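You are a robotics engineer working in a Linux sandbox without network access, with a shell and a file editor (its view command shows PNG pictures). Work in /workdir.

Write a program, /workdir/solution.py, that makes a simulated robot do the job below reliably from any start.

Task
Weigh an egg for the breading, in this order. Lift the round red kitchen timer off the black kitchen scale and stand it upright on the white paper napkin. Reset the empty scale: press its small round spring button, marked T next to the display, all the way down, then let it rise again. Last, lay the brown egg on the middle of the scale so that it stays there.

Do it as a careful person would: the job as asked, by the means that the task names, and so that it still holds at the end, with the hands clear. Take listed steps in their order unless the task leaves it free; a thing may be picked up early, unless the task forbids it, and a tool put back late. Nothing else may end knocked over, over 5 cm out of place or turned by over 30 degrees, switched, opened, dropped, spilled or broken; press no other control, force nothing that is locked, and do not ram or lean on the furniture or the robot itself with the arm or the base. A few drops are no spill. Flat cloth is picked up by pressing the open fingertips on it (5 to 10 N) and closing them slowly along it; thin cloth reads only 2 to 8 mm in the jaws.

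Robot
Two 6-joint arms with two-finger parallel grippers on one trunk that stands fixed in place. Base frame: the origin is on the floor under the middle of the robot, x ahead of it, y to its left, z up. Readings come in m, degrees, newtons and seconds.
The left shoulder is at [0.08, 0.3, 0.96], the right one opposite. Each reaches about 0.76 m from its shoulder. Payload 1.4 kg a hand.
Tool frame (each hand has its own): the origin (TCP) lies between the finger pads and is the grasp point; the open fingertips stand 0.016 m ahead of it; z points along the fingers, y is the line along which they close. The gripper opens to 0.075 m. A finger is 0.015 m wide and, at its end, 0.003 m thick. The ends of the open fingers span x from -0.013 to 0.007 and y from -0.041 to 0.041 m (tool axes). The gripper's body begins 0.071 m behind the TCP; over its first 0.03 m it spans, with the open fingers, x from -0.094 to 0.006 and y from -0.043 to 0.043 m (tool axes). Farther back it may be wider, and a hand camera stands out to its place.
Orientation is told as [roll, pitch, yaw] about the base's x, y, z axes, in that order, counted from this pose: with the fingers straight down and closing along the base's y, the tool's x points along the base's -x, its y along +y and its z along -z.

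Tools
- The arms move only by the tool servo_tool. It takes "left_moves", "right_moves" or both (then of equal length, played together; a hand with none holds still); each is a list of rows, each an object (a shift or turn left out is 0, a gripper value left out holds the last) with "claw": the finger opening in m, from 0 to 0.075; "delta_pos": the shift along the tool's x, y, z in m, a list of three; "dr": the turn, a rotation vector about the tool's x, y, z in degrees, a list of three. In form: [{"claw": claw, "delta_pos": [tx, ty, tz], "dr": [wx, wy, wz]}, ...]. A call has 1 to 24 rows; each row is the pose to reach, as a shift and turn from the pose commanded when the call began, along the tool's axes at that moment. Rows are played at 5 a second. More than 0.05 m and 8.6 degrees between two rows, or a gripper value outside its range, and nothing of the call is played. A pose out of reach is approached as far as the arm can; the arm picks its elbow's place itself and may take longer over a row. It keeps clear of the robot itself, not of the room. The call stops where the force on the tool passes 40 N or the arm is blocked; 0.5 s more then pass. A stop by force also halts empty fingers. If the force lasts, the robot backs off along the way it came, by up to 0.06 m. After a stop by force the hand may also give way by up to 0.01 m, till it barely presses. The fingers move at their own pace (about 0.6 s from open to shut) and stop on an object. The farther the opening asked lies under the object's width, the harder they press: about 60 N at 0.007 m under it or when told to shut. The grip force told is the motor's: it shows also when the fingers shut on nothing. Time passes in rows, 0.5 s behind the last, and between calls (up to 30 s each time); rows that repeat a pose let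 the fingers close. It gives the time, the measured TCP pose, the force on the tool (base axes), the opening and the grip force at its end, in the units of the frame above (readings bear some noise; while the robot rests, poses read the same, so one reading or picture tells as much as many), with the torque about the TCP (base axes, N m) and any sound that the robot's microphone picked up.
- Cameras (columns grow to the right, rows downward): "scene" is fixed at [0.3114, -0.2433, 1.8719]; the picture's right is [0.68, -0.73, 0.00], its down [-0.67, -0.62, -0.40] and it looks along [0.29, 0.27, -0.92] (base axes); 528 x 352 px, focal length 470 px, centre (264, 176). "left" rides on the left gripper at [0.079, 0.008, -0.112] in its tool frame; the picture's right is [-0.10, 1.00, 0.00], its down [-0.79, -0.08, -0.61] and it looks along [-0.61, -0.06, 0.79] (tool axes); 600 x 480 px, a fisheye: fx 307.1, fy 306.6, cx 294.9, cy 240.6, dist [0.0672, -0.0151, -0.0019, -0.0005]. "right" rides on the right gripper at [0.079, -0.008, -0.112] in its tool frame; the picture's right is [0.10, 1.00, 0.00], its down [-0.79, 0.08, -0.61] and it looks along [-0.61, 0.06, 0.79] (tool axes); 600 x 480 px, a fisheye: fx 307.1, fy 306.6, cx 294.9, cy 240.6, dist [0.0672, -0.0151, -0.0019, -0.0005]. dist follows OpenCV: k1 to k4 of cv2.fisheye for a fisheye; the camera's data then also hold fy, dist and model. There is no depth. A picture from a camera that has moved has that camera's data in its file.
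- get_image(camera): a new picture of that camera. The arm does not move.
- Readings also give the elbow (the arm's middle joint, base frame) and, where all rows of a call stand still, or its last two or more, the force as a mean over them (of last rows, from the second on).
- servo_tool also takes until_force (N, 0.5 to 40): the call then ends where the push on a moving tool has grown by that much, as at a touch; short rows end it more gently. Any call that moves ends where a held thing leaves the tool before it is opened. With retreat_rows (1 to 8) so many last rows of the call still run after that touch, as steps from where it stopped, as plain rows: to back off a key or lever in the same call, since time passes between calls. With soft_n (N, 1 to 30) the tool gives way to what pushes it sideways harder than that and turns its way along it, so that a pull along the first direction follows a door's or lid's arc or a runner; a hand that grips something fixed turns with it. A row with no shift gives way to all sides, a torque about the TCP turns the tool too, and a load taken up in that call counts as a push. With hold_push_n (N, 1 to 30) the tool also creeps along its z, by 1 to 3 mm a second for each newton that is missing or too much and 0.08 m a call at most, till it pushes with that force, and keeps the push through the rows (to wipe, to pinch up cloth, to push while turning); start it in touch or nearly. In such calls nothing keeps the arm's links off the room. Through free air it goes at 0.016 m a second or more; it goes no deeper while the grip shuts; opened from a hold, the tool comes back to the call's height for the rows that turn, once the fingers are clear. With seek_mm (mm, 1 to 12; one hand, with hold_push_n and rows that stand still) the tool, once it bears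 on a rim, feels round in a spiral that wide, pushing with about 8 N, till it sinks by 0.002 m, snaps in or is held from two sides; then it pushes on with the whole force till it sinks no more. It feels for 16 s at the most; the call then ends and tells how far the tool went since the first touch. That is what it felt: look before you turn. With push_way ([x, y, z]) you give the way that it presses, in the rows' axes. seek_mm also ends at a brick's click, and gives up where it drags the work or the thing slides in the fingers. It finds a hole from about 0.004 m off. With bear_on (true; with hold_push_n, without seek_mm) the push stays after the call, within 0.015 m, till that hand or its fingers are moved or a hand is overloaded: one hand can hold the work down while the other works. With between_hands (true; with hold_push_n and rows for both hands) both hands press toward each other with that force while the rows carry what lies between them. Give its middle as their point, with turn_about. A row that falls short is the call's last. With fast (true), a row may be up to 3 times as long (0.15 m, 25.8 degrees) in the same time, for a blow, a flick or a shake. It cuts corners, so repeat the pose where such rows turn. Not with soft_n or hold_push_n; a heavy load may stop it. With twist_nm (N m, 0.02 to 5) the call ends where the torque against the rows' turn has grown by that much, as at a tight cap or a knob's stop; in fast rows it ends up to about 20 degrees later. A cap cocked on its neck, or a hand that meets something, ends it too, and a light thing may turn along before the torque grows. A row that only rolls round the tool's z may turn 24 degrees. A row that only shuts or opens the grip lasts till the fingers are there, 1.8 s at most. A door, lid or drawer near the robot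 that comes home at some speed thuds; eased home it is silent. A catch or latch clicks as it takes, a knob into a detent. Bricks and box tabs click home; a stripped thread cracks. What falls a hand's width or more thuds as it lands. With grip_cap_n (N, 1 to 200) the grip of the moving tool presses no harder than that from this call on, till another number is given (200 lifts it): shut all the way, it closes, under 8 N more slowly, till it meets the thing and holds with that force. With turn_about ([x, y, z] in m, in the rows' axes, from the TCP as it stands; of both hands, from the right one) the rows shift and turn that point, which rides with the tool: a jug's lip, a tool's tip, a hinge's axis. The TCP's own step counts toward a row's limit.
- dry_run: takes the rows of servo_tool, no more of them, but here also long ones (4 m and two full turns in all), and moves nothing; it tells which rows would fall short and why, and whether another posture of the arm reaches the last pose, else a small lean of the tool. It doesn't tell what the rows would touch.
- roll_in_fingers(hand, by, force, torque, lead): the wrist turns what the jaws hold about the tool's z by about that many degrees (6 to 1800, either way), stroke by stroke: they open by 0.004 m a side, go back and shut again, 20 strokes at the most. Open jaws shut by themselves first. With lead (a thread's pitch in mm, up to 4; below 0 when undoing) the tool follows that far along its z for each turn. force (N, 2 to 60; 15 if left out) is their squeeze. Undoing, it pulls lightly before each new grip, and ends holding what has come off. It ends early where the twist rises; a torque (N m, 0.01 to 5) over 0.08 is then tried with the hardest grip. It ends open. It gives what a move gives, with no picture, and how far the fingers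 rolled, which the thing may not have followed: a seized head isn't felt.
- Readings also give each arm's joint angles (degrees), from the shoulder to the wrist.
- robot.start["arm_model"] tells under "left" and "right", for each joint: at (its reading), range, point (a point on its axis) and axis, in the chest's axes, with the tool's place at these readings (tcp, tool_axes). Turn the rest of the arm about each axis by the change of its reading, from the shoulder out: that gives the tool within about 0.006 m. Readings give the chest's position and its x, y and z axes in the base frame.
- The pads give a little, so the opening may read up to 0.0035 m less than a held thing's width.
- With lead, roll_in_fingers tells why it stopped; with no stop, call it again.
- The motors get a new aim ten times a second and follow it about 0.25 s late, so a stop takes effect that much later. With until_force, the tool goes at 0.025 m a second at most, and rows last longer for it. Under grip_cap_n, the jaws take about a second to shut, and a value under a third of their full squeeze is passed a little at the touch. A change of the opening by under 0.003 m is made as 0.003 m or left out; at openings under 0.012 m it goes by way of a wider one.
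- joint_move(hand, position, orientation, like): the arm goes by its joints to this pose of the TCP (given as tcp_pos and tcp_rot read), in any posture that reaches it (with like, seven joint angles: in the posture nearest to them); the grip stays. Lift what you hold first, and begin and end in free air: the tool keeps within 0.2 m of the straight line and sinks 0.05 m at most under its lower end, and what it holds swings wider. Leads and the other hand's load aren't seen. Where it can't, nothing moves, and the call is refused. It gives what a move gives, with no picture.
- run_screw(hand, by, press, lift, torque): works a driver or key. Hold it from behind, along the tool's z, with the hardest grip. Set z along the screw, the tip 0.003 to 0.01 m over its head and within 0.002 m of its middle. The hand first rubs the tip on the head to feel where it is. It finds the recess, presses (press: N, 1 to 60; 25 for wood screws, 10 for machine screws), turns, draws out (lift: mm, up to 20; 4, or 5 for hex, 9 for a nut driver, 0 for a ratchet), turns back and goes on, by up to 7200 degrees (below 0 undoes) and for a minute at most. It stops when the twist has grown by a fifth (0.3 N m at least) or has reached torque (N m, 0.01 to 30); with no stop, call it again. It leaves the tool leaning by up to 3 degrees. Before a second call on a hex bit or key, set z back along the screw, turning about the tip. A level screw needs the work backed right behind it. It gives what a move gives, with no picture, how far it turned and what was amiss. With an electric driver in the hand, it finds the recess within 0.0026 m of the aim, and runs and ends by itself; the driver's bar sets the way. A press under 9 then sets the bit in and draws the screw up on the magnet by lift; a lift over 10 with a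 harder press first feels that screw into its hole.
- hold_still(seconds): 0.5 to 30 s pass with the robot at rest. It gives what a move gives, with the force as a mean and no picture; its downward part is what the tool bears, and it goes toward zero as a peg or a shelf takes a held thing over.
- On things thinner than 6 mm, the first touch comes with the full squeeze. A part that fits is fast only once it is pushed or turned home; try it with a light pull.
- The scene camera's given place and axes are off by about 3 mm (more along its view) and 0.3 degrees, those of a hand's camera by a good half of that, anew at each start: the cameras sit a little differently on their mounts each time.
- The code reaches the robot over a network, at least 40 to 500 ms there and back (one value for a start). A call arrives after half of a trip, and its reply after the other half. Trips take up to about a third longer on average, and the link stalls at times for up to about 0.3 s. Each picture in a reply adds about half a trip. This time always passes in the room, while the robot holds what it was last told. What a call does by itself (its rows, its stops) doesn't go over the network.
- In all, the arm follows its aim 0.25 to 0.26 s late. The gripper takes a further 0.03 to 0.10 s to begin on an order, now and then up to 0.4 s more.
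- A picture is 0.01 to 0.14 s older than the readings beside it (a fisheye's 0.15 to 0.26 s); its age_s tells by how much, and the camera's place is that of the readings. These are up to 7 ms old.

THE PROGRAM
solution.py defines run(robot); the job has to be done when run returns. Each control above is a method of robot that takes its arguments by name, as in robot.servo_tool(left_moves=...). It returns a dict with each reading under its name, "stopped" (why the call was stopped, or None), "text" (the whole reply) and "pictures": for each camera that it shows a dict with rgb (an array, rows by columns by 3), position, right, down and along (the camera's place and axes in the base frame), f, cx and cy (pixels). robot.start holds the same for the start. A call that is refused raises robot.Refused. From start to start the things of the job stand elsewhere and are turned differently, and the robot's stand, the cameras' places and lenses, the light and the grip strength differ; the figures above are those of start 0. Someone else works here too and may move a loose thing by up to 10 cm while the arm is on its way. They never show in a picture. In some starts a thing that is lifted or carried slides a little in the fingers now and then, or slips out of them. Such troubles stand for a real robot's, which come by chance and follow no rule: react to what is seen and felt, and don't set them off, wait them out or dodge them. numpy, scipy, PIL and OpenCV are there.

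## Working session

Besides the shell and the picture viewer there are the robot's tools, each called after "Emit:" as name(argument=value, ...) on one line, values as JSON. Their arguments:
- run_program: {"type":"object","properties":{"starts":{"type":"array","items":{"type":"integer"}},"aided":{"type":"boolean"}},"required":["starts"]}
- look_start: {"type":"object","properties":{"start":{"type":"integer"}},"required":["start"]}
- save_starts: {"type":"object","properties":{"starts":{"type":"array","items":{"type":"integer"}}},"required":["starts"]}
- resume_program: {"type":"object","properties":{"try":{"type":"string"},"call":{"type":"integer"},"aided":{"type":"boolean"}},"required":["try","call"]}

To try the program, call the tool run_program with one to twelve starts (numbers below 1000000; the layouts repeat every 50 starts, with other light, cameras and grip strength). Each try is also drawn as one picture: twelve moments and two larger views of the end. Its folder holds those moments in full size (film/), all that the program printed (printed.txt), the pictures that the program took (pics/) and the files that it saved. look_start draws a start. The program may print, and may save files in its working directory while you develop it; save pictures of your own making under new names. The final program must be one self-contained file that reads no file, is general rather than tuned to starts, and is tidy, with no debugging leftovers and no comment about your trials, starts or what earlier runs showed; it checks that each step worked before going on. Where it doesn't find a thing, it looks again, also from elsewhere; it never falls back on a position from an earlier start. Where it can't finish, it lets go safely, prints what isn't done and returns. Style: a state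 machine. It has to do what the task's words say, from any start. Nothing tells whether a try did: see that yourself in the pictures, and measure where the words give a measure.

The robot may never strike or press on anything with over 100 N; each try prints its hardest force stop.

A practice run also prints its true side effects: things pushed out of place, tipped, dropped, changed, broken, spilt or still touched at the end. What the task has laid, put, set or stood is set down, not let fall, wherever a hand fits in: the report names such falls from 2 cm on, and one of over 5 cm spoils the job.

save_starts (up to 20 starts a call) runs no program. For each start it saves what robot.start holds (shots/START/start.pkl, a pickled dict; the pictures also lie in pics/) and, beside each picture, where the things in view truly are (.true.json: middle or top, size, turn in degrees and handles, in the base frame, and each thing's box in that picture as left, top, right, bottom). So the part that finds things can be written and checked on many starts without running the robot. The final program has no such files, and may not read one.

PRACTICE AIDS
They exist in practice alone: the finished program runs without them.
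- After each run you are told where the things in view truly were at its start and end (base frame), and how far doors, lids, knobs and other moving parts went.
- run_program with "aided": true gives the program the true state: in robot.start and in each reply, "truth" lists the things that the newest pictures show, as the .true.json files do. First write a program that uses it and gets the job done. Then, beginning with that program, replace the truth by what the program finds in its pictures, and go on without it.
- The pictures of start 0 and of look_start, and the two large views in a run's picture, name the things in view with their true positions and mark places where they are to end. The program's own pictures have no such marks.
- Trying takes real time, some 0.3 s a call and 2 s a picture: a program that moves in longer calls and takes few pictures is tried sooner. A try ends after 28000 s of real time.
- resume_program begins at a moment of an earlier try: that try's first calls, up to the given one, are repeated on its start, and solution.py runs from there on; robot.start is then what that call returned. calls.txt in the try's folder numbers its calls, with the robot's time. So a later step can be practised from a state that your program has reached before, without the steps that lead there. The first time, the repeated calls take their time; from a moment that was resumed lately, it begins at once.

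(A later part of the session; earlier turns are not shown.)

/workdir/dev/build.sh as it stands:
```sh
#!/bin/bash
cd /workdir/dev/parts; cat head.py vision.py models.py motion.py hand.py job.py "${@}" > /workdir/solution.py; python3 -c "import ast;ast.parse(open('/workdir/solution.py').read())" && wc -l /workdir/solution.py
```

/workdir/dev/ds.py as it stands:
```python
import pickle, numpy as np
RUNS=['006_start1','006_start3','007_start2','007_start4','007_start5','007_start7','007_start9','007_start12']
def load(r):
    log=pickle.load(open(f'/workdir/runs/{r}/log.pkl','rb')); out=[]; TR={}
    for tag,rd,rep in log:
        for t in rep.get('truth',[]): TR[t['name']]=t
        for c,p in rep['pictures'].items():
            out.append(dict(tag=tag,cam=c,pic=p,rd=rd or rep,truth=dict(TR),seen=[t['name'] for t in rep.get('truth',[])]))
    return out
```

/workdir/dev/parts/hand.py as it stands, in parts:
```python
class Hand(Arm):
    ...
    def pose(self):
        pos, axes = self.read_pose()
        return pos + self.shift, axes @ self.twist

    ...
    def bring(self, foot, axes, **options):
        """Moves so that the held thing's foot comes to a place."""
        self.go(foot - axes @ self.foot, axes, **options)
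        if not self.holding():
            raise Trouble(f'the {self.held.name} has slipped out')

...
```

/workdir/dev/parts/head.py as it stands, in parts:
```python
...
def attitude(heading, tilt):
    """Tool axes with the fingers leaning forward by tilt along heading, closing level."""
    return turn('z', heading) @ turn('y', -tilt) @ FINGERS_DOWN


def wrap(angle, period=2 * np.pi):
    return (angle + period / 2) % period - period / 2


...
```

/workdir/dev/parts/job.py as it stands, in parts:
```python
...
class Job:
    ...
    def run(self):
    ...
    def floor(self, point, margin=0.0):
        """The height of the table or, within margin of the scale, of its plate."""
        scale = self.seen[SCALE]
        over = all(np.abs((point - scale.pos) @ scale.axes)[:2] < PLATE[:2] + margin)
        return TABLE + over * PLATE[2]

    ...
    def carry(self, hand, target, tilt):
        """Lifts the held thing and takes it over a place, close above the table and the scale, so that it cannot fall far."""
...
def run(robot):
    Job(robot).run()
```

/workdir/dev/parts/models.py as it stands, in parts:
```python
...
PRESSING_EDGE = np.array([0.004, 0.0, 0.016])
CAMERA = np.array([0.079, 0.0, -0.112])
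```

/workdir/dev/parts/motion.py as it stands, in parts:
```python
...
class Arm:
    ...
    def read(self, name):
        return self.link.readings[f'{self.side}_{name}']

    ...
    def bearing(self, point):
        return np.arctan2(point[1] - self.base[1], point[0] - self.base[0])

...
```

```bash
cd /workdir; cat dev/parts/job.py dev/parts/debug.py; cat dev/lib.py
```

```text
# ---------------------------------------------------------------------------------------------------- the job

@dataclass
class Grip:
    """How one hand takes a thing to a place: the tool keeps its tilt, so that the thing stays level."""
    cost: float
    hand: Hand
    heading: float
    tilt: float
    height: float       # of the TCP over the thing's foot
    goal: np.ndarray    # where the foot is to go, from the napkin or the scale that it goes onto
    onto: Thing

    @property
    def axes(self):
        return attitude(self.heading, self.tilt)

    def station(self, foot, back=0.0, up=0.0):
        return foot + (self.height + up) * UP - back * level(self.heading)


class Job:
    """The state machine. Each state is a method that returns the next one; the survey picks the step that is due."""

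    HOVER, NEAR = (0.06, 0.07), (0.045, 0.012)      # stations on the way to a grip: how far back and up
    CLEARANCE = 0.014                               # under what is carried
    TRIES = 6                                       # of each step

    def __init__(self, robot):
        self.link = Link(robot)
        self.hands = [Hand(self.link, side) for side in ('right', 'left')]
        self.seen, self.overview = {}, None
        self.thing = self.grip = None
        self.tries = Counter()
        self.done = {'stand the timer on the napkin': False, 'reset the scale': False, 'lay the egg on the scale': False}
        self.confirmed = False

    def run(self):
        state = self.survey
        while state is not None:
            try:
                state = state()
            except (Trouble, self.link.robot.Refused) as trouble:
                print(f'{state.__name__}: {trouble}')
                self.tries['trouble'] += 1
                state = self.recover if self.tries['trouble'] <= 3 * self.TRIES and state != self.give_up else None
        undone = [step for step, done in self.done.items() if not done]
        print('Not done: ' + '; '.join(undone) if undone else 'The job is done.')

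    # States

    def survey(self):
        """Looks the table over with the hands out of the way."""
        stand, reset, lay = self.done
        if not self.find([SCALE, NAPKIN, TIMER] + [EGG] * self.done[reset]):
            return self.attempt('look', self.survey)
        napkin, scale = self.seen[NAPKIN], self.seen[SCALE]
        self.done[stand] = all(np.abs((self.seen[TIMER].pos - napkin.pos) @ napkin.axes)[:2] < (0.042, 0.027))
        self.done[lay] = self.done[reset] and norm(self.seen[EGG].pos - scale.pos - scale.axes @ MIDDLE) < 0.02
        if not self.done[stand]:
            self.thing = TIMER
            return self.attempt(stand, self.take)
        if not self.done[reset]:
            return self.attempt(reset, self.tare)
        if not self.done[lay]:
            self.thing, self.confirmed = EGG, False
            return self.attempt(lay, self.take)
        return None if self.confirmed else self.confirm

    def take(self):
        """Closes in on the thing by stages, looking at each, then grips it."""
        thing = self.thing
        grip = self.choose_grip(thing)
        hand = grip.hand
        self.prepare(hand)
        for _ in range(5):
            grip = self.choose_grip(thing)
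            if grip.hand is not hand:
                return self.survey
            hover = grip.station(self.seen[thing].pos, *self.HOVER)
            if norm(hover - hand.pose()[0]) < 0.02 and abs(wrap(grip.heading - hand.heading())) < 0.3:
                break
            hand.travel(hover, grip.axes, claw=thing.opening)
            self.sight(hand, thing)
        else:
            raise Trouble(f'the {thing.name} does not keep its place')
        hand.go(grip.station(self.seen[thing].pos, *self.NEAR), grip.axes, within=0.004, step=0.015)
        self.follow(hand, thing, depth=0.005)
        for _ in range(3):
            hand.go(grip.station(self.seen[thing].pos), grip.axes, step=0.01)
            self.follow(hand, thing, depth=0.002)
            miss = (grip.station(self.seen[thing].pos) - hand.pose()[0]) @ turn('z', grip.heading)
            if all(np.abs(miss) < (0.005, 0.003, 0.004)):
                break
        if norm(miss) > 0.01:
            raise Trouble(f'the fingers do not get round the {thing.name}')
        hand.seize(thing, self.seen[thing].pos)
        self.grip = grip
        return self.put

    def put(self):
        """Carries the held thing low to its place, checks that place from there and sets the thing down."""
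        grip, hand = self.grip, self.grip.hand
        for _ in range(4):
            goal = self.place(grip.onto, grip.goal)
            axes = attitude(hand.bearing(goal), grip.tilt)
            if hand.slack(goal + self.CLEARANCE * UP - axes @ hand.foot, axes) < 5:
                raise Trouble(f'the {grip.onto.name} has got out of reach')
            self.carry(hand, goal - 0.01 * level(hand.bearing(goal)), grip.tilt)
            picture = hand.look()
            self.watch_load(hand, picture)
            if grip.onto is SCALE:
                self.sight_scale(hand, picture)
            else:
                self.seen[NAPKIN] = self.settle(hand, NAPKIN, search(picture, NAPKIN, self.seen[NAPKIN].pos, 0.13, 0.004))
            if norm(self.place(grip.onto, grip.goal) - goal) < 0.02:
                break
        else:
            raise Trouble(f'the {grip.onto.name} does not keep its place')
        hand.bring(self.place(grip.onto, grip.goal) + 0.008 * UP, axes, step=0.008)
        hand.set_down()
        hand.let_go()
        return self.survey

    def tare(self):
        """Presses the button with the shut fingertips till it clicks, then on to its stop, and lets it rise."""
        hand = min(self.hands, key=lambda hand: hand.distance(self.place(SCALE, BUTTON)))
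        self.prepare(hand)
        axes = hand.facing(self.place(SCALE, BUTTON) + 0.04 * UP)
        height = 0.04
        for _ in range(6):
            hand.travel(self.place(SCALE, BUTTON) - axes @ PRESSING_EDGE + height * UP, axes, claw=0, step=0.012)
            self.sight_scale(hand, hand.look())
            pos, true_axes = hand.pose()
            miss = self.place(SCALE, BUTTON) - pos - true_axes @ PRESSING_EDGE
            if height < 0.02 and norm(miss[:2]) < 0.0035:
                break
            height = 0.01 if norm(miss[:2]) < 0.015 else 0.04
        else:
            raise Trouble('the fingertips do not get over the button')
        touch, read_axes = hand.as_read(pos + miss, true_axes)
        for depth in np.arange(0.007, 0.028, 0.005):
            clicked = 'click' in hand.push(touch - depth * UP, read_axes, rows=4)
            if clicked:
                hand.push(touch - (depth + 0.009) * UP, read_axes, rows=4)
                break
        hand.go(pos + 0.02 * UP, axes, step=0.008)
        if not clicked:
            raise Trouble('the button did not click')
        self.done['reset the scale'] = True
        return self.survey

    def confirm(self):
        """Gives the egg time to roll off, if it is going to."""
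        self.link.call('hold_still', seconds=3)
        self.confirmed = True
        return self.survey

    def recover(self):
        """Sets down what is still held and frees the fingers."""
        for hand in self.hands:
            if hand.holding():
                hand.set_down()
            if hand.held is not None:
                hand.let_go()
            elif hand.pose()[0][2] < TABLE + 0.06 and not hand.parked:
                pos, axes = hand.pose()
                hand.go(pos - 0.02 * level(hand.heading()) + 0.03 * UP, axes, step=0.012)
        return self.survey

    def give_up(self):
        for hand in self.hands:
            hand.park()

    def attempt(self, step, state):
        self.tries[step] += 1
        return state if self.tries[step] <= self.TRIES else self.give_up

    # Where things are

    def place(self, thing, point):
        return self.seen[thing].pos + self.seen[thing].axes @ point

    def floor(self, point, margin=0.0):
        """The height of the table or, within margin of the scale, of its plate."""
        scale = self.seen[SCALE]
        over = all(np.abs((point - scale.pos) @ scale.axes)[:2] < PLATE[:2] + margin)
        return TABLE + over * PLATE[2]

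    def views(self):
        """Pictures of the table, each with how far off its levels may be: the scene camera's first, then the hands'."""
        for hand in self.hands:
            hand.park()
        self.overview = Picture(self.link.call('get_image', camera='scene')['pictures']['scene'])
        yield self.overview, 0.0
        for hand in self.hands:
            for heading in np.radians([30, 0]) * -np.sign(hand.base[1]):
                hand.travel(hand.base * (1, 1, 0) + 0.33 * level(heading) + (TABLE + 0.2) * UP, attitude(heading, 0.1), claw=0.075)
                yield hand.look(), 0.01
            hand.park()

    def find(self, things):
        """Finds all these things anew, the scale first."""
        missing = list(things)
        for picture, rise in self.views():
            for thing in list(missing):
                if thing is not SCALE and SCALE in missing:
                    break
                sighting = search(picture, thing, np.array([0.55, 0.0, TABLE]), 0.55, rise)
                if sighting is not None and thing.weight and self.floor(sighting.pos) > TABLE:
                    sighting = search(picture, thing, sighting.pos * (1, 1, 0) + self.floor(sighting.pos) * UP, 0.04, rise)
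                if sighting is not None:
                    sighting.pos[2] = self.floor(sighting.pos) if thing.weight else TABLE
                    self.seen[thing] = sighting
                    missing.remove(thing)
            if not missing:
                return True
        print('not found: ' + ', '.join(thing.name for thing in missing))
        return False

    def prepare(self, hand):
        """Before a hand's first work, finds where its camera and the hand itself truly are."""
        if not hand.calibrated:
            hand.calibrate()
        if not hand.located:
            middle = self.seen[SCALE].pos
            lookout = middle - 0.1 * level(hand.bearing(middle)) + 0.135 * UP
            hand.travel(lookout, hand.facing(lookout), claw=0.075)
            self.sight_scale(hand, hand.look())

    def sight_scale(self, hand, picture):
        """Locates the hand by the scale, which is searched for if it is no longer where it was."""
        if not hand.locate(picture, self.seen[SCALE]):
            moved = search(picture, SCALE, self.seen[SCALE].pos, 0.13, 0.004)
            if moved is not None:
                moved.pos[2] = TABLE
                self.seen[SCALE] = moved
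            if moved is None or not hand.locate(picture, moved):
                raise Trouble(f'the {hand.side} hand does not see the scale')

    def look_at(self, hand, thing):
        picture = hand.look()
        if self.seen[thing].pos[2] > TABLE:
            hand.locate(picture, self.seen[SCALE])
        return picture

    def sight(self, hand, thing):
        """Searches for a thing, which may have been moved, with the hand's camera."""
        sighting = search(self.look_at(hand, thing), thing, self.seen[thing].pos, 0.13, 0.004)
        self.seen[thing] = self.settle(hand, thing, sighting)

    def follow(self, hand, thing, depth):
        """Checks from close by that a thing is still in its place and refines that. depth is the leeway in distance."""
        known = self.seen[thing]
        axes = known.axes if thing is EGG else turn('z', hand.heading())
        spread = [0.005, 0.005, 0.004, 0, 0, 0.15] if thing is EGG else [depth, 0.005, 0.003, 0, 0, 0]
        sighting = fit(self.look_at(hand, thing), thing.model, known.pos, axes, spread)
        if sighting.likeness < 0.25 or sighting.support.max() < 0.6 or norm(sighting.pos - known.pos) > 0.02:
            sighting = None
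        self.seen[thing] = self.settle(hand, thing, sighting)

    def settle(self, hand, thing, sighting):
        """Puts a sighting onto the surface under it; what it seemed to float by is the hand's error in height."""
        if sighting is None:
            raise Trouble(f'the {hand.side} hand does not see the {thing.name} where it was')
        error = sighting.pos[2] - (self.floor(sighting.pos) if thing.weight else TABLE)
        sighting.pos[2] -= error
        hand.shift[2] -= np.clip(error, -0.012, 0.012)
        return sighting

    def watch_load(self, hand, picture):
        """Notes how far the held thing has slid in the fingers, and masks it out of the picture."""
        pos, axes = hand.pose()
        foot, upright = pos + axes @ hand.foot, turn('z', hand.heading())
        spread = [0.004, 0.001, 0.004, 0, 0, 0.4] if hand.held is EGG else [0.001, 0.001, 0.004, 0, 0, 0]
        sighting = fit(picture, hand.held.model, foot, upright, spread)
        if sighting.support.max() > 0.7 and norm(sighting.pos - foot) < 0.02:
            foot, upright = sighting.pos, sighting.axes
            hand.foot = (foot - pos) @ axes
        picture.hide(hand.held.model[-1].cloud @ upright.T + foot, margin=5)

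    # How to get them there

    def choose_grip(self, thing):
        """The best grip to take a thing to its place or, where no hand reaches both, to where the other one takes over."""
        source = self.seen[thing].pos
        onto, goal = (NAPKIN, np.zeros(3)) if thing is TIMER else (SCALE, MIDDLE)
        grips = [self.plan(hand, thing, source, onto, goal) for hand in self.hands]
        if not any(grips):
            first, second = sorted(self.hands, key=lambda hand: hand.distance(source))
            spots = [MIDDLE + (x, y, 0) for x in (0, -0.035) for y in (-0.035, 0, 0.035)]
            grips = [self.plan(first, thing, source, SCALE, spot) for spot in spots
                     if self.plan(second, thing, self.place(SCALE, spot), onto, goal)]
        if not any(grips):
            raise Trouble(f'no hand can take the {thing.name} to the {onto.name}')
        return min(filter(None, grips), key=lambda grip: grip.cost + (grip.hand.parked and not all(h.parked for h in self.hands)))

    def plan(self, hand, thing, source, onto, goal):
        """The best grip of one hand, or None. It keeps the elbow bent, the camera off the surfaces and the fingers
        off other things, and takes the egg across its narrow side."""
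        bearing, base = hand.bearing(source), self.seen[onto]
        if max(hand.distance(source), hand.distance(self.place(onto, goal))) > 0.72:
            return None
        inward = -level(hand.bearing(self.place(onto, goal))) @ base.axes
        grips = []
        for tilt in np.radians(np.arange(20, 61, 2)):
            for short in 0.0, 0.01:
                target = self.place(onto, goal + short * inward)
                end_axes = attitude(hand.bearing(target), tilt)
                for swerve in np.radians(np.arange(-60, 61, 10) if thing is EGG else [0]):
                    axes = attitude(bearing + swerve, tilt)
                    height = max(self.floor(foot + frame @ CAMERA, 0.02) + 0.021 - (foot + frame @ CAMERA)[2]
                                 for foot, frame in ((source, axes), (target, end_axes)))
                    if height > thing.grip_heights[1]:
                        continue
                    grip = Grip(0.0, hand, bearing + swerve, tilt, max(height, thing.grip_heights[0]), goal + short * inward, onto)
                    lift = self.floor(source, 0.05) - source[2] + self.CLEARANCE
                    slack = hand.slack(target + (grip.height + self.CLEARANCE) * UP, end_axes)
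                    if slack < 10:
                        continue
                    slack = min([slack] + [hand.slack(grip.station(source, *station), axes) for station in ((0, lift), self.HOVER)])
                    if slack < 10:
                        continue
                    grip.cost = (tilt / 0.7) ** 2 + (max(0, 28 - slack) / 12) ** 2 + short / 0.01 + (swerve / 1.3) ** 2
                    if thing is EGG:
                        grip.cost += (wrap(grip.heading - self.seen[EGG].heading, np.pi) / 0.45) ** 2
                        grip.cost += 12 * self.clutter(grip.station(source), axes, thing.opening)
                        grip.cost += 0.3 * min(1, abs(wrap(grip.heading - hand.heading())))
                    grips.append(grip)
        return min(grips, key=lambda grip: grip.cost, default=None)

    def clutter(self, pos, axes, opening):
        """The share of the room round the fingers behind which the scene camera saw something else than wood."""
        points = np.vstack(fingers(FINGER_ROOM, opening)) @ axes.T + pos
        values, clear = self.overview.sample(self.overview.project(points)[None])
        return np.mean(clear * ramp(values[..., LAYERS.index('grey')] + values[..., LAYERS.index('red')], 0.5, 0.9))

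    def carry(self, hand, target, tilt):
        """Lifts the held thing and takes it over a place, close above the table and the scale, so that it cannot fall far."""
        pos, axes = hand.pose()
        start, first = pos + axes @ hand.foot, hand.heading()
        swing = wrap(hand.bearing(target) - first)
        route = [(start + share * (target - start), attitude(first + share * swing, tilt)) for share in np.linspace(0, 1, 21)]
        floors = [max(self.floor(foot, 0.05), self.floor(foot + axes @ CAMERA, 0.03) - 0.1 * (tilt < 0.7)) for foot, axes in route]
        over = [index for index, floor in enumerate(floors) if floor > TABLE]
        stops = [(0, floors[0]), (20, floors[20])]
        if over:
            rise, sink, high = max(over[0] - 1, 0), min(over[-1] + 1, 20), max(floors)
            stops = [(0, TABLE), (rise, TABLE)] * (rise > 0) + [(rise, high), (sink, high)] + [(sink, TABLE), (20, TABLE)] * (floors[20] < high)
        for count, (index, floor) in enumerate(dict.fromkeys(stops)):
            foot, axes = route[index]
            hand.bring(foot * (1, 1, 0) + (floor + self.CLEARANCE) * UP, axes, within=0.006, step=0.018 if count else 0.006)


def run(robot):
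    Job(robot).run()


# ======== development add-on
import pickle, time as _time, traceback
_LOG=[]; _TR={}
def _pc(a): return np.round(np.array(a)*100).astype(int).tolist()
def _mm(a): return np.round(np.array(a)*1e3,1).tolist()
_TXT=[]
def _say(*a): _TXT.append(' '.join(str(x) for x in a))
_call=Link.call
def _c(s,control,**a):
    r=_call(s,control,**a)
    for t in r.get('truth',[]): _TR[t['name']]=t
    _LOG.append((control,a,dict(r),dict(_TR)))
    for l in r['text'].split('\n'):
        if l.strip() and not any(l.startswith(k) for k in ('left','right','time','chest','taken','truth')): _say('     TEXT',len(_LOG),l[:200])
    return r
Link.call=_c
_NAMES={'timer':'kitchen timer','egg':'egg','napkin':'paper napkin','scale':'kitchen scale'}
def _tr(n):
    t=_TR.get(_NAMES[n]); return f"{n}@{t['centre']} y{t.get('yaw')} t{t.get('tilt')}" if t else ''
def _wrap(cls,name,after):
    f=getattr(cls,name) if not isinstance(cls,dict) else cls[name]
    def g(*a,**k):
        r=f(*a,**k); after(r,*a,**k); return r
    g.__name__=name
    if isinstance(cls,dict): cls[name]=g
    else: setattr(cls,name,g)
def _go(r,h,pos,axes,**k):
    p,R=h.pose(); _say(f"  #{len(_LOG)} t{h.link.readings['time']} go {h.side} {np.round(pos,3).tolist()} err{_mm(p-pos)} bend{np.degrees(h.aim[2]):.0f} tilt{np.degrees(np.arccos(-R[2,2])):.0f} hd{np.degrees(h.heading()):.0f} op{h.read('opening')}",_tr(h.held.name) if h.held else '')
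_wrap(Hand,'go',_go)
_wrap(Arm,'push',lambda r,h,pos,axes,**k:_say(f"  #{len(_LOG)} push err{_mm(h.read_pose()[0]-pos)} z{h.read_pose()[0][2]} F{h.read('force')}",_tr(h.held.name) if h.held else _TR.get('kitchen scale tare button',{}).get('now')))
_wrap(Hand,'locate',lambda r,h,*a:_say(f"    locate {r} shift{_mm(h.shift)} twist{np.round(Rotation.from_matrix(h.twist).as_rotvec(degrees=True),1).tolist()}",_LAST[0]))
_wrap(Hand,'calibrate',lambda r,h:_say('    mount',_mm(h.mount),_LAST[0]))
_wrap(Hand,'seize',lambda r,h,*a:_say('    seize',h.read('opening'),_mm(h.foot),_tr(h.held.name)))
_wrap(Job,'watch_load',lambda r,j,h,p:_say('    load',_mm(h.foot),_LAST[0]))
_LAST=['']
def _fit(r,*a,**k): _LAST[0]=f"{np.round(r.pos,4).tolist()} hd{np.degrees(r.heading):.0f} like{r.likeness:.2f} sup{_pc(r.support)} n{r.seen.astype(int).tolist()}"
_wrap(globals(),'fit',_fit)
def _search(r,pic,thing,*a):
    if r is not None: _fit(r)
    _say('    search',thing.name,_LAST[0] if r is not None else 'NONE',_tr(thing.name))
_wrap(globals(),'search',_search)
_follow=Job.follow
def _fo(j,h,t,**k):
    try: _follow(j,h,t,**k)
    finally: _say('    follow',_LAST[0],_tr(t.name))
Job.follow=_fo
_wrap(Job,'choose_grip',lambda g,j,t:_say(f"    grip {g.hand.side} cost{g.cost:.1f} hd{np.degrees(g.heading):.0f} tilt{np.degrees(g.tilt):.0f} h{g.height:.3f} goal{_mm(g.goal)} {g.onto.name}"))
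_STATES=[]
for _n in ('survey','take','put','tare','confirm','recover','give_up'):
    def _mk(n,f):
        def g(j): _say('STATE',n,j.link.readings['time']); _STATES.append(n[:2] if n not in('take','tare') else n); return f(j)
        g.__name__=n; return g
    setattr(Job,_n,_mk(_n,getattr(Job,_n)))
_print=print
def print(*a): _say('PRINT',*a); _print(*a)
def run(robot):
    for t in robot.start.get('truth',[]): _TR[t['name']]=t
    try: Job(robot).run()
    except Exception: _say(traceback.format_exc()); _print(traceback.format_exc()[-600:])
    finally:
        _print(' '.join(_STATES)); open('trace.txt','w').write('\n'.join(_TXT)+'\n'); pickle.dump((dict(robot.start),_LOG),open('log.pkl','wb'))
import sys,pickle,json,time; sys.path.insert(0,'/workdir/dev')
from ds import *; from mont import mont
for f in ('head','vision','models','motion','hand','job'):
    try: exec(compile(open(f'/workdir/dev/parts/{f}.py').read(),f+'.py','exec'))
    except FileNotFoundError: pass
np.set_printoptions(precision=1,suppress=True,linewidth=200)
def shot(i):
    s=pickle.load(open(f'/workdir/shots/{i}/start.pkl','rb')); T={}
    for c in ('scene','left','right'):
        for t in json.load(open(f'/workdir/shots/{i}/pics/000_{c}.true.json'))['things']: T[t['name']]=t
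    return s,T
def show(im,pic,model,pos,axes,col=(0,255,255),k=1):
    for part in model:
        pts=part.edge(pic,pos,axes)[0]@axes.T+pos
        for u in pic.project(pts): cv2.circle(im,tuple(np.round(((u+.5)*k-.5)*16).astype(int).tolist()),14,col,-1,cv2.LINE_AA,4)
def rpose(x):
    rd=x['rd']; s=x['cam']
    return np.array(rd[s+'_tcp_pos']),Rotation.from_euler('xyz',rd[s+'_tcp_rot'],degrees=True).as_matrix()@FINGERS_DOWN,rd[s+'_opening']
def mounts(d):
    out={}
    for tag,side in (('cal','right'),('egg0','left')):
        x=[x for x in d if x['tag']==tag][-1]; p,R,w=rpose(x)
        out[side]=-(fit(Picture(x['pic']),[Part(f,light=-2) for f in fingers(FINGERTIP,w)],p,R,[.002]*3+[0]*3).pos-p)@R
    return out
def handpic(x,m):
    p,R,w=rpose(x); pic=Picture(x['pic']); pic.origin=pic.origin+R@m[x['cam']]
    for c in fingers(FINGER,w)+[np.array(PALM)]: pic.hide(c@R.T+p,3)
    return pic,p,R

def located(x,m):
    pic,p,R=handpic(x,m); S=np.array(x['truth']['kitchen scale']['centre'])-[0,0,.009]
    f=fit(pic,SCALE.model,S,np.eye(3),[.008]*3+[.05]*3,pivot=p); E=f.axes.T
    pic.origin=S+E@(pic.origin-f.pos); pic.axes=E@pic.axes
    return pic,S+E@(p-f.pos),E@R,f,turn('z',np.arctan2(-R[0,1],R[1,1]))
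pc=lambda a:np.round(np.array(a)*100).astype(int)
```

Emit:
run_program(starts=[0,1], aided=true)

```text
start 0: the program ran to its end; ended at 30 s after 20 calls; force stops 0; side effects: timer is still touched; timer was dragged, not carried; picture: runs/008_start0/film.png
truly, at the start (base frame, m): kitchen timer middle [0.61, 0.0, 0.935], turned -90.0 degrees; paper napkin middle [0.568, -0.222, 0.901], its own corners [[0.479, -0.19, 0.9], [0.56, -0.316, 0.9], [0.56, -0.316, 0.901], [0.479, -0.19, 0.901]], 54% lying open; kitchen scale tare button middle [0.504, -0.055, 0.919], slid to -0.0 (shut 0.0, open 0.002); egg middle [0.521, 0.318, 0.921], turned 60.0 degrees; kitchen scale pan top [0.608, 0.0, 0.918], turned -90.0 degrees; kitchen scale middle [0.59, 0.0, 0.909], turned -90.0 degrees; small ramekin middle [0.695, 0.475, 0.923], turned -90.0 degrees; dial middle [0.61, 0.0, 0.966], turned to 0.0 degrees (shut 0.0, open 355.0)
truly, at the end (base frame, m): kitchen timer middle [0.534, 0.044, 0.935], turned -90.0 degrees; paper napkin middle [0.568, -0.222, 0.901], its own corners [[0.479, -0.19, 0.9], [0.56, -0.316, 0.9], [0.56, -0.316, 0.901], [0.479, -0.19, 0.901]], 54% lying open; kitchen scale tare button middle [0.504, -0.055, 0.919], slid to -0.0 (shut 0.0, open 0.002); egg middle [0.521, 0.318, 0.921], turned 60.0 degrees; kitchen scale pan top [0.608, 0.0, 0.918], turned -90.0 degrees; dial middle [0.534, 0.044, 0.966], turned to 0.0 degrees (shut 0.0, open 355.0); kitchen scale middle [0.59, 0.0, 0.909], turned -90.0 degrees; small glass bowl middle [0.814, 0.058, 0.923], turned -90.0 degrees; rectangular dish middle [0.772, 0.253, 0.934], turned -90.0 degrees; fork middle [0.74, 0.395, 0.911], turned -4.0 degrees
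truly, parts that move: kitchen scale tare button slides from 0 (shut) to 2 (open) mm: -0 at the start, -0 to -0 on the way, -0 at the end; dial turns from 0 (shut) to 355 (open) degrees: 0 at the start, 0 to 0 on the way, 0 at the end
                            ~^^^
  File "solution.py", line 711, in put
    self.carry(hand, goal - 0.01 * level(hand.bearing(goal)), grip.tilt)
    ~~~~~~~~~~^^^^^^^^^^^^^^^^^^^^^^^^^^^^^^^^^^^^^^^^^^^^^^^^^^^^^^^^^^
  File "solution.py", line 951, in carry
    stops = [(0, TABLE), (rise, TABLE)] * (rise > 0) + [(rise, high), (sink, high)] + [(sink, TABLE), (20, TABLE)] * (floors[20] < high)
                                                                                      ~~~~~~~~~~~~~~~~~~~~~~~~~~~~~^~~~~~~~~~~~~~~~~~~~~
TypeError: can't multiply sequence by non-int of type 'numpy.bool'

su take pu

start 1: the program ran to its end; ended at 27 s after 16 calls; force stops 0; side effects: timer is still touched; picture: runs/008_start1/film.png
truly, at the start (base frame, m): kitchen timer middle [0.61, 0.0, 0.935], turned -90.0 degrees; paper napkin middle [0.568, -0.222, 0.901], its own corners [[0.479, -0.19, 0.9], [0.56, -0.316, 0.9], [0.56, -0.316, 0.901], [0.479, -0.19, 0.901]], 54% lying open; kitchen scale tare button middle [0.504, -0.055, 0.919], slid to -0.0 (shut 0.0, open 0.002); egg middle [0.634, 0.274, 0.921], turned 153.0 degrees; kitchen scale pan top [0.608, 0.0, 0.918], turned -90.0 degrees; kitchen scale middle [0.59, 0.0, 0.909], turned -90.0 degrees; small ramekin middle [0.695, 0.475, 0.923], turned -90.0 degrees; dial middle [0.61, 0.0, 0.966], turned to 0.0 degrees (shut 0.0, open 355.0)
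truly, at the end (base frame, m): kitchen timer middle [0.61, 0.0, 0.935], turned -90.0 degrees; paper napkin middle [0.568, -0.222, 0.901], its own corners [[0.479, -0.19, 0.9], [0.56, -0.316, 0.9], [0.56, -0.316, 0.901], [0.479, -0.19, 0.901]], 54% lying open; kitchen scale tare button middle [0.504, -0.055, 0.919], slid to -0.0 (shut 0.0, open 0.002); egg middle [0.634, 0.274, 0.921], turned 153.0 degrees; kitchen scale pan top [0.608, 0.0, 0.918], turned -90.0 degrees; dial middle [0.61, 0.0, 0.966], turned to 0.0 degrees (shut 0.0, open 355.0); kitchen scale middle [0.59, 0.0, 0.909], turned -90.0 degrees; small glass bowl middle [0.814, 0.058, 0.923], turned -90.0 degrees; rectangular dish middle [0.772, 0.253, 0.934], turned -90.0 degrees; fork middle [0.74, 0.395, 0.911], turned -4.0 degrees; spoon middle [0.745, -0.385, 0.909], turned 6.0 degrees; mustard dish middle [1.038, -0.118, 0.915], turned -90.0 degrees
truly, parts that move: kitchen scale tare button slides from 0 (shut) to 2 (open) mm: -0 at the start, -0 to -0 on the way, -0 at the end; dial turns from 0 (shut) to 355 (open) degrees: 0 at the start, 0 to 0 on the way, 0 at the end
                            ~^^^
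  File "solution.py", line 711, in put
    self.carry(hand, goal - 0.01 * level(hand.bearing(goal)), grip.tilt)
    ~~~~~~~~~~^^^^^^^^^^^^^^^^^^^^^^^^^^^^^^^^^^^^^^^^^^^^^^^^^^^^^^^^^^
  File "solution.py", line 951, in carry
    stops = [(0, TABLE), (rise, TABLE)] * (rise > 0) + [(rise, high), (sink, high)] + [(sink, TABLE), (20, TABLE)] * (floors[20] < high)
                                                                                      ~~~~~~~~~~~~~~~~~~~~~~~~~~~~~^~~~~~~~~~~~~~~~~~~~~
TypeError: can't multiply sequence by non-int of type 'numpy.bool'

su take pu
```

```bash
cd /workdir; cat runs/008_start0/trace.txt | head -70; cat runs/008_start0/calls.txt | head -30
```

```text
STATE survey 0.0
  #1 t2.2 go right [0.306, -0.3, 1.03] err[-1.2, 0.4, -1.1] bend74 tilt1 hd1 op0.0749 
  #2 t5.2 go right [0.244, -0.484, 1.05] err[-0.8, 0.8, 0.2] bend79 tilt15 hd-45 op0.0749 
  #3 t7.3 go left [0.306, 0.3, 1.03] err[-0.3, 0.1, -1.2] bend74 tilt1 hd0 op0.0749 
  #4 t10.3 go left [0.244, 0.484, 1.05] err[-1.3, -0.4, 0.0] bend79 tilt15 hd45 op0.0749 
    search scale [0.5878, 0.0001, 0.9] hd0 like0.79 sup[100, 100] n[66, 24] scale@[0.59, 0.0, 0.909] y-90.0 t0
    search napkin [0.5682, -0.2208, 0.9] hd123 like1.00 sup[100] n[52] napkin@[0.568, -0.222, 0.901] yNone tNone
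    search timer [0.6148, 0.0087, 0.9] hd0 like0.93 sup[100, 36, 18, 100] n[24, 11, 11, 24] timer@[0.61, 0.0, 0.935] y-90.0 t0
    search timer [0.6075, 0.0027, 0.918] hd0 like0.97 sup[100, 73, 18, 79] n[24, 11, 11, 24] timer@[0.61, 0.0, 0.935] y-90.0 t0
STATE take 10.3
    grip right cost1.3 hd29 tilt46 h0.022 goal[0.0, 0.0, 0.0] napkin
  #6 t15.0 go right [0.446, -0.354, 1.03] err[-1.4, -0.7, -0.3] bend47 tilt14 hd-8 op0.0749 
    mount [0.5, -0.6, 1.8] [0.4448, -0.3543, 1.0315] hd172 like0.00 sup[68, 70] n[40, 40]
  #8 t18.3 go right [0.501, -0.049, 1.035] err[1.5, 1.7, 0.8] bend35 tilt34 hd30 op0.0749 
    locate True shift[-6.1, -3.1, 3.0] twist[0.0, -0.5, -0.2] [0.5928, 0.0025, 0.8961] hd0 like0.90 sup[90, 100] n[135, 42]
    grip right cost1.4 hd29 tilt48 h0.022 goal[0.0, 0.0, 0.0] napkin
  #10 t20.4 go right [0.555, -0.026, 1.01] err[1.3, -1.5, 0.2] bend49 tilt48 hd29 op0.0749 
    locate True shift[-7.0, -1.7, 2.6] twist[-0.7, -0.5, -0.4] [0.5892, -0.0022, 0.9004] hd-0 like0.65 sup[88, 100] n[124, 47]
    search timer [0.5619, 0.0253, 0.9187] hd0 like0.95 sup[100, 92, 67, 52] n[49, 24, 24, 80] timer@[0.549, 0.035, 0.935] y-90.0 t0
    grip right cost1.1 hd33 tilt42 h0.022 goal[0.0, 0.0, 0.0] napkin
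  #12 t21.9 go right [0.512, -0.007, 1.01] err[-0.1, -0.0, -2.2] bend46 tilt42 hd33 op0.0749 
    locate True shift[-4.7, -2.9, -2.9] twist[-0.1, -0.2, -0.4] [0.5856, 0.0028, 0.9049] hd1 like0.81 sup[85, 98] n[136, 57]
    search timer [0.5311, 0.0422, 0.9187] hd0 like0.87 sup[100, 83, 73, 70] n[42, 23, 22, 70] timer@[0.535, 0.043, 0.935] y-90.0 t0
    grip right cost0.9 hd36 tilt38 h0.022 goal[0.0, 0.0, 0.0] napkin
  #14 t23.3 go right [0.483, 0.007, 1.01] err[0.5, -0.2, 1.5] bend43 tilt38 hd36 op0.0749 
    locate True shift[-6.7, -2.9, 1.3] twist[0.1, -0.6, -0.2] [0.589, -0.0001, 0.8945] hd0 like0.77 sup[87, 98] n[133, 51]
    search timer [0.53, 0.0414, 0.9196] hd0 like0.97 sup[100, 67, 52, 77] n[44, 21, 21, 69] timer@[0.535, 0.043, 0.935] y-90.0 t0
    grip right cost1.0 hd36 tilt38 h0.022 goal[0.0, 0.0, 0.0] napkin
  #16 t25.7 go right [0.494, 0.015, 0.952] err[0.9, 0.3, 0.8] bend53 tilt38 hd36 op0.0749 
    locate True shift[-7.9, -1.0, 0.9] twist[0.1, -0.4, -0.3] [0.5891, -0.0019, 0.899] hd0 like0.61 sup[87, 64] n[154, 61]
    follow [0.5322, 0.0442, 0.9184] hd36 like0.89 sup[100, 82, 95, 82] n[47, 22, 22, 79] timer@[0.535, 0.043, 0.935] y-90.0 t0
  #18 t27.9 go right [0.532, 0.044, 0.94] err[-0.4, 0.6, 0.8] bend28 tilt38 hd36 op0.0749 
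    locate True shift[-6.8, -0.4, 1.1] twist[-0.4, -0.6, -0.5] [0.5864, -0.0011, 0.8996] hd-0 like0.67 sup[82, 89] n[148, 97]
    follow [0.5333, 0.0454, 0.9178] hd36 like0.69 sup[84, 97, 100, 59] n[62, 29, 29, 92] timer@[0.535, 0.043, 0.935] y-90.0 t0
    seize 0.0611 [14.7, 0.2, 18.5] timer@[0.534, 0.044, 0.935] y-90.0 t0
STATE put 29.7
Traceback (most recent call last):
  File "solution.py", line 1018, in run
    try: Job(robot).run()
         ~~~~~~~~~~~~~~^^
  File "solution.py", line 644, in run
    state = state()
  File "solution.py", line 1011, in g
    def g(j): _say('STATE',n,j.link.readings['time']); _STATES.append(n[:2] if n not in('take','tare') else n); return f(j)
                                                                                                                       ~^^^
  File "solution.py", line 711, in put
    self.carry(hand, goal - 0.01 * level(hand.bearing(goal)), grip.tilt)
    ~~~~~~~~~~^^^^^^^^^^^^^^^^^^^^^^^^^^^^^^^^^^^^^^^^^^^^^^^^^^^^^^^^^^
  File "solution.py", line 951, in carry
    stops = [(0, TABLE), (rise, TABLE)] * (rise > 0) + [(rise, high), (sink, high)] + [(sink, TABLE), (20, TABLE)] * (floors[20] < high)
                                                                                      ~~~~~~~~~~~~~~~~~~~~~~~~~~~~~^~~~~~~~~~~~~~~~~~~~~
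TypeError: can't multiply sequence by non-int of type 'numpy.bool'

1 2.2 s servo_tool
2 5.2 s servo_tool
3 7.3 s servo_tool
4 10.3 s servo_tool
5 10.4 s get_image
6 15.0 s servo_tool
7 15.0 s get_image
8 18.3 s servo_tool
9 18.4 s get_image
10 20.4 s servo_tool
11 20.4 s get_image
12 21.9 s servo_tool
13 21.9 s get_image
14 23.3 s servo_tool
15 23.4 s get_image
16 25.7 s servo_tool
17 25.8 s get_image
18 27.9 s servo_tool
19 28.0 s get_image
20 29.7 s servo_tool
```

```bash
cd /workdir; python3 - <<'EOF'
import re
p='dev/parts/job.py'; s=open(p).read()
a=s.index("    def carry(self"); b=s.index("def run(robot)")
s=s[:a]+'''    def carry(self, hand, target, tilt):
        """Lifts the held thing and takes it over a place, close above the table and the scale, so that it cannot fall far."""
        pos, axes = hand.pose()
        start, heading = pos + axes @ hand.foot, hand.heading()
        swing = wrap(hand.bearing(target) - heading)
        route = [(start + share * (target - start), attitude(heading + share * swing, tilt)) for share in np.linspace(0, 1, 21)]
        camera = CAMERA - hand.foot
        headroom = (attitude(0, tilt) @ camera)[2] - CAMERA_ROOM
        floors = [max(self.floor(foot, 0.05), self.floor(foot + axes @ camera, 0.03) - headroom) for foot, axes in route]
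        levels = np.maximum(floors[:-1], floors[1:]) + self.CLEARANCE
        breaks = [0, *np.flatnonzero(np.diff(levels)) + 1, len(levels)]
        for first, last in zip(breaks, breaks[1:]):
            for (foot, axes), step in (route[first], 0.006), (route[last], 0.018):
                hand.bring(np.r_[foot[:2], levels[first]], axes, within=0.006, step=step)


'''+s[b:]
s=s.replace("self.floor(foot + frame @ CAMERA, 0.02) + 0.021 -","self.floor(foot + frame @ CAMERA, 0.02) + CAMERA_ROOM -")
open(p,'w').write(s)
p='dev/parts/models.py'; s=open(p).read()
s=s.replace("CAMERA = np.array([0.079, 0.0, -0.112])","CAMERA = np.array([0.079, 0.0, -0.112])\nCAMERA_ROOM = 0.021                             # the least height of the camera over a surface")
open(p,'w').write(s)
EOF
dev/build.sh debug.py
```

```text
1021 /workdir/solution.py
```

Emit:
run_program(starts=[0,1], aided=true)

```text
start 0: the program ran to its end; ended at 89 s after 60 calls; force stops 0; side effects: napkin was pushed out of place; picture: runs/009_start0/film.png
truly, at the start (base frame, m): kitchen timer middle [0.61, 0.0, 0.935], turned -90.0 degrees; paper napkin middle [0.568, -0.222, 0.901], its own corners [[0.479, -0.19, 0.9], [0.56, -0.316, 0.9], [0.56, -0.316, 0.901], [0.479, -0.19, 0.901]], 54% lying open; kitchen scale tare button middle [0.504, -0.055, 0.919], slid to -0.0 (shut 0.0, open 0.002); egg middle [0.521, 0.318, 0.921], turned 60.0 degrees; kitchen scale pan top [0.608, 0.0, 0.918], turned -90.0 degrees; kitchen scale middle [0.59, 0.0, 0.909], turned -90.0 degrees; small ramekin middle [0.695, 0.475, 0.923], turned -90.0 degrees; dial middle [0.61, 0.0, 0.966], turned to 0.0 degrees (shut 0.0, open 355.0)
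truly, at the end (base frame, m): kitchen timer middle [0.549, -0.335, 0.918], turned -106.0 degrees; paper napkin middle [0.551, -0.326, 0.902], its own corners [[0.507, -0.243, 0.9], [0.484, -0.391, 0.908], [0.484, -0.391, 0.908], [0.508, -0.244, 0.901]], 53% lying open; kitchen scale tare button middle [0.504, -0.055, 0.919], slid to -0.0 (shut 0.0, open 0.002); egg middle [0.521, 0.318, 0.921], turned 60.0 degrees; kitchen scale pan top [0.608, 0.0, 0.918], turned -90.0 degrees; dial middle [0.549, -0.335, 0.949], turned to 0.0 degrees (shut 0.0, open 355.0)
truly, parts that move: kitchen scale tare button slides from 0 (shut) to 2 (open) mm: -0 at the start, -0 to -0 on the way, -0 at the end; dial turns from 0 (shut) to 355 (open) degrees: 0 at the start, 0 to 2.5 on the way, 0 at the end
take: the right hand does not see the timer where it was
put: the right arm was stopped: stopped in row 5 (right hand): the arm was blocked; the commanded pose is now the measured one
                                                            ~^^^
  File "solution.py", line 735, in tare
    hand.travel(self.place(SCALE, BUTTON) - axes @ PRESSING_EDGE + height * UP, axes, claw=0, step=0.012)
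    ~~~~~~~~~~~^^^^^^^^^^^^^^^^^^^^^^^^^^^^^^^^^^^^^^^^^^^^^^^^^^^^^^^^^^^^^^^^^^^^^^^^^^^^^^^^^^^^^^^^^^
  File "solution.py", line 516, in travel
    self.go(self.overhead(pos), axes, straight=False, step=0.03, **options)
    ~~~~~~~^^^^^^^^^^^^^^^^^^^^^^^^^^^^^^^^^^^^^^^^^^^^^^^^^^^^^^^^^^^^^^^^
TypeError: <run_path>._wrap.<locals>.g() got multiple values for keyword argument 'step'

su take re su take pu re su tare

start 1: the program ran to its end; ended at 143 s after 76 calls; force stops 0; side effects: timer was dragged, not carried; picture: runs/009_start1/film.png
truly, at the start (base frame, m): kitchen timer middle [0.61, 0.0, 0.935], turned -90.0 degrees; paper napkin middle [0.568, -0.222, 0.901], its own corners [[0.479, -0.19, 0.9], [0.56, -0.316, 0.9], [0.56, -0.316, 0.901], [0.479, -0.19, 0.901]], 54% lying open; kitchen scale tare button middle [0.504, -0.055, 0.919], slid to -0.0 (shut 0.0, open 0.002); egg middle [0.634, 0.274, 0.921], turned 153.0 degrees; kitchen scale pan top [0.608, 0.0, 0.918], turned -90.0 degrees; kitchen scale middle [0.59, 0.0, 0.909], turned -90.0 degrees; small ramekin middle [0.695, 0.475, 0.923], turned -90.0 degrees; dial middle [0.61, 0.0, 0.966], turned to 0.0 degrees (shut 0.0, open 355.0)
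truly, at the end (base frame, m): kitchen timer middle [0.661, -0.02, 0.935], turned -93.0 degrees; paper napkin middle [0.568, -0.222, 0.901], its own corners [[0.479, -0.19, 0.9], [0.56, -0.316, 0.9], [0.56, -0.316, 0.901], [0.479, -0.19, 0.901]], 54% lying open; kitchen scale tare button middle [0.504, -0.055, 0.919], slid to -0.0 (shut 0.0, open 0.002); egg middle [0.634, 0.274, 0.921], turned 153.0 degrees; kitchen scale pan top [0.608, 0.0, 0.918], turned -90.0 degrees
truly, parts that move: kitchen scale tare button slides from 0 (shut) to 2 (open) mm: -0 at the start, -0 to -0 on the way, -0 at the end; dial turns from 0 (shut) to 355 (open) degrees: 0 at the start, 0 to 0 on the way, 0 at the end
take: the right hand does not see the timer where it was
take: the right hand does not see the timer where it was
take: the right hand does not see the timer where it was
take: the right hand does not see the timer where it was
take: the right hand does not see the timer where it was
take: the right hand does not see the timer where it was
Not done: stand the timer on the napkin; reset the scale; lay the egg on the scale
su take re su take re su take re su take re su take re su take re su gi
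```

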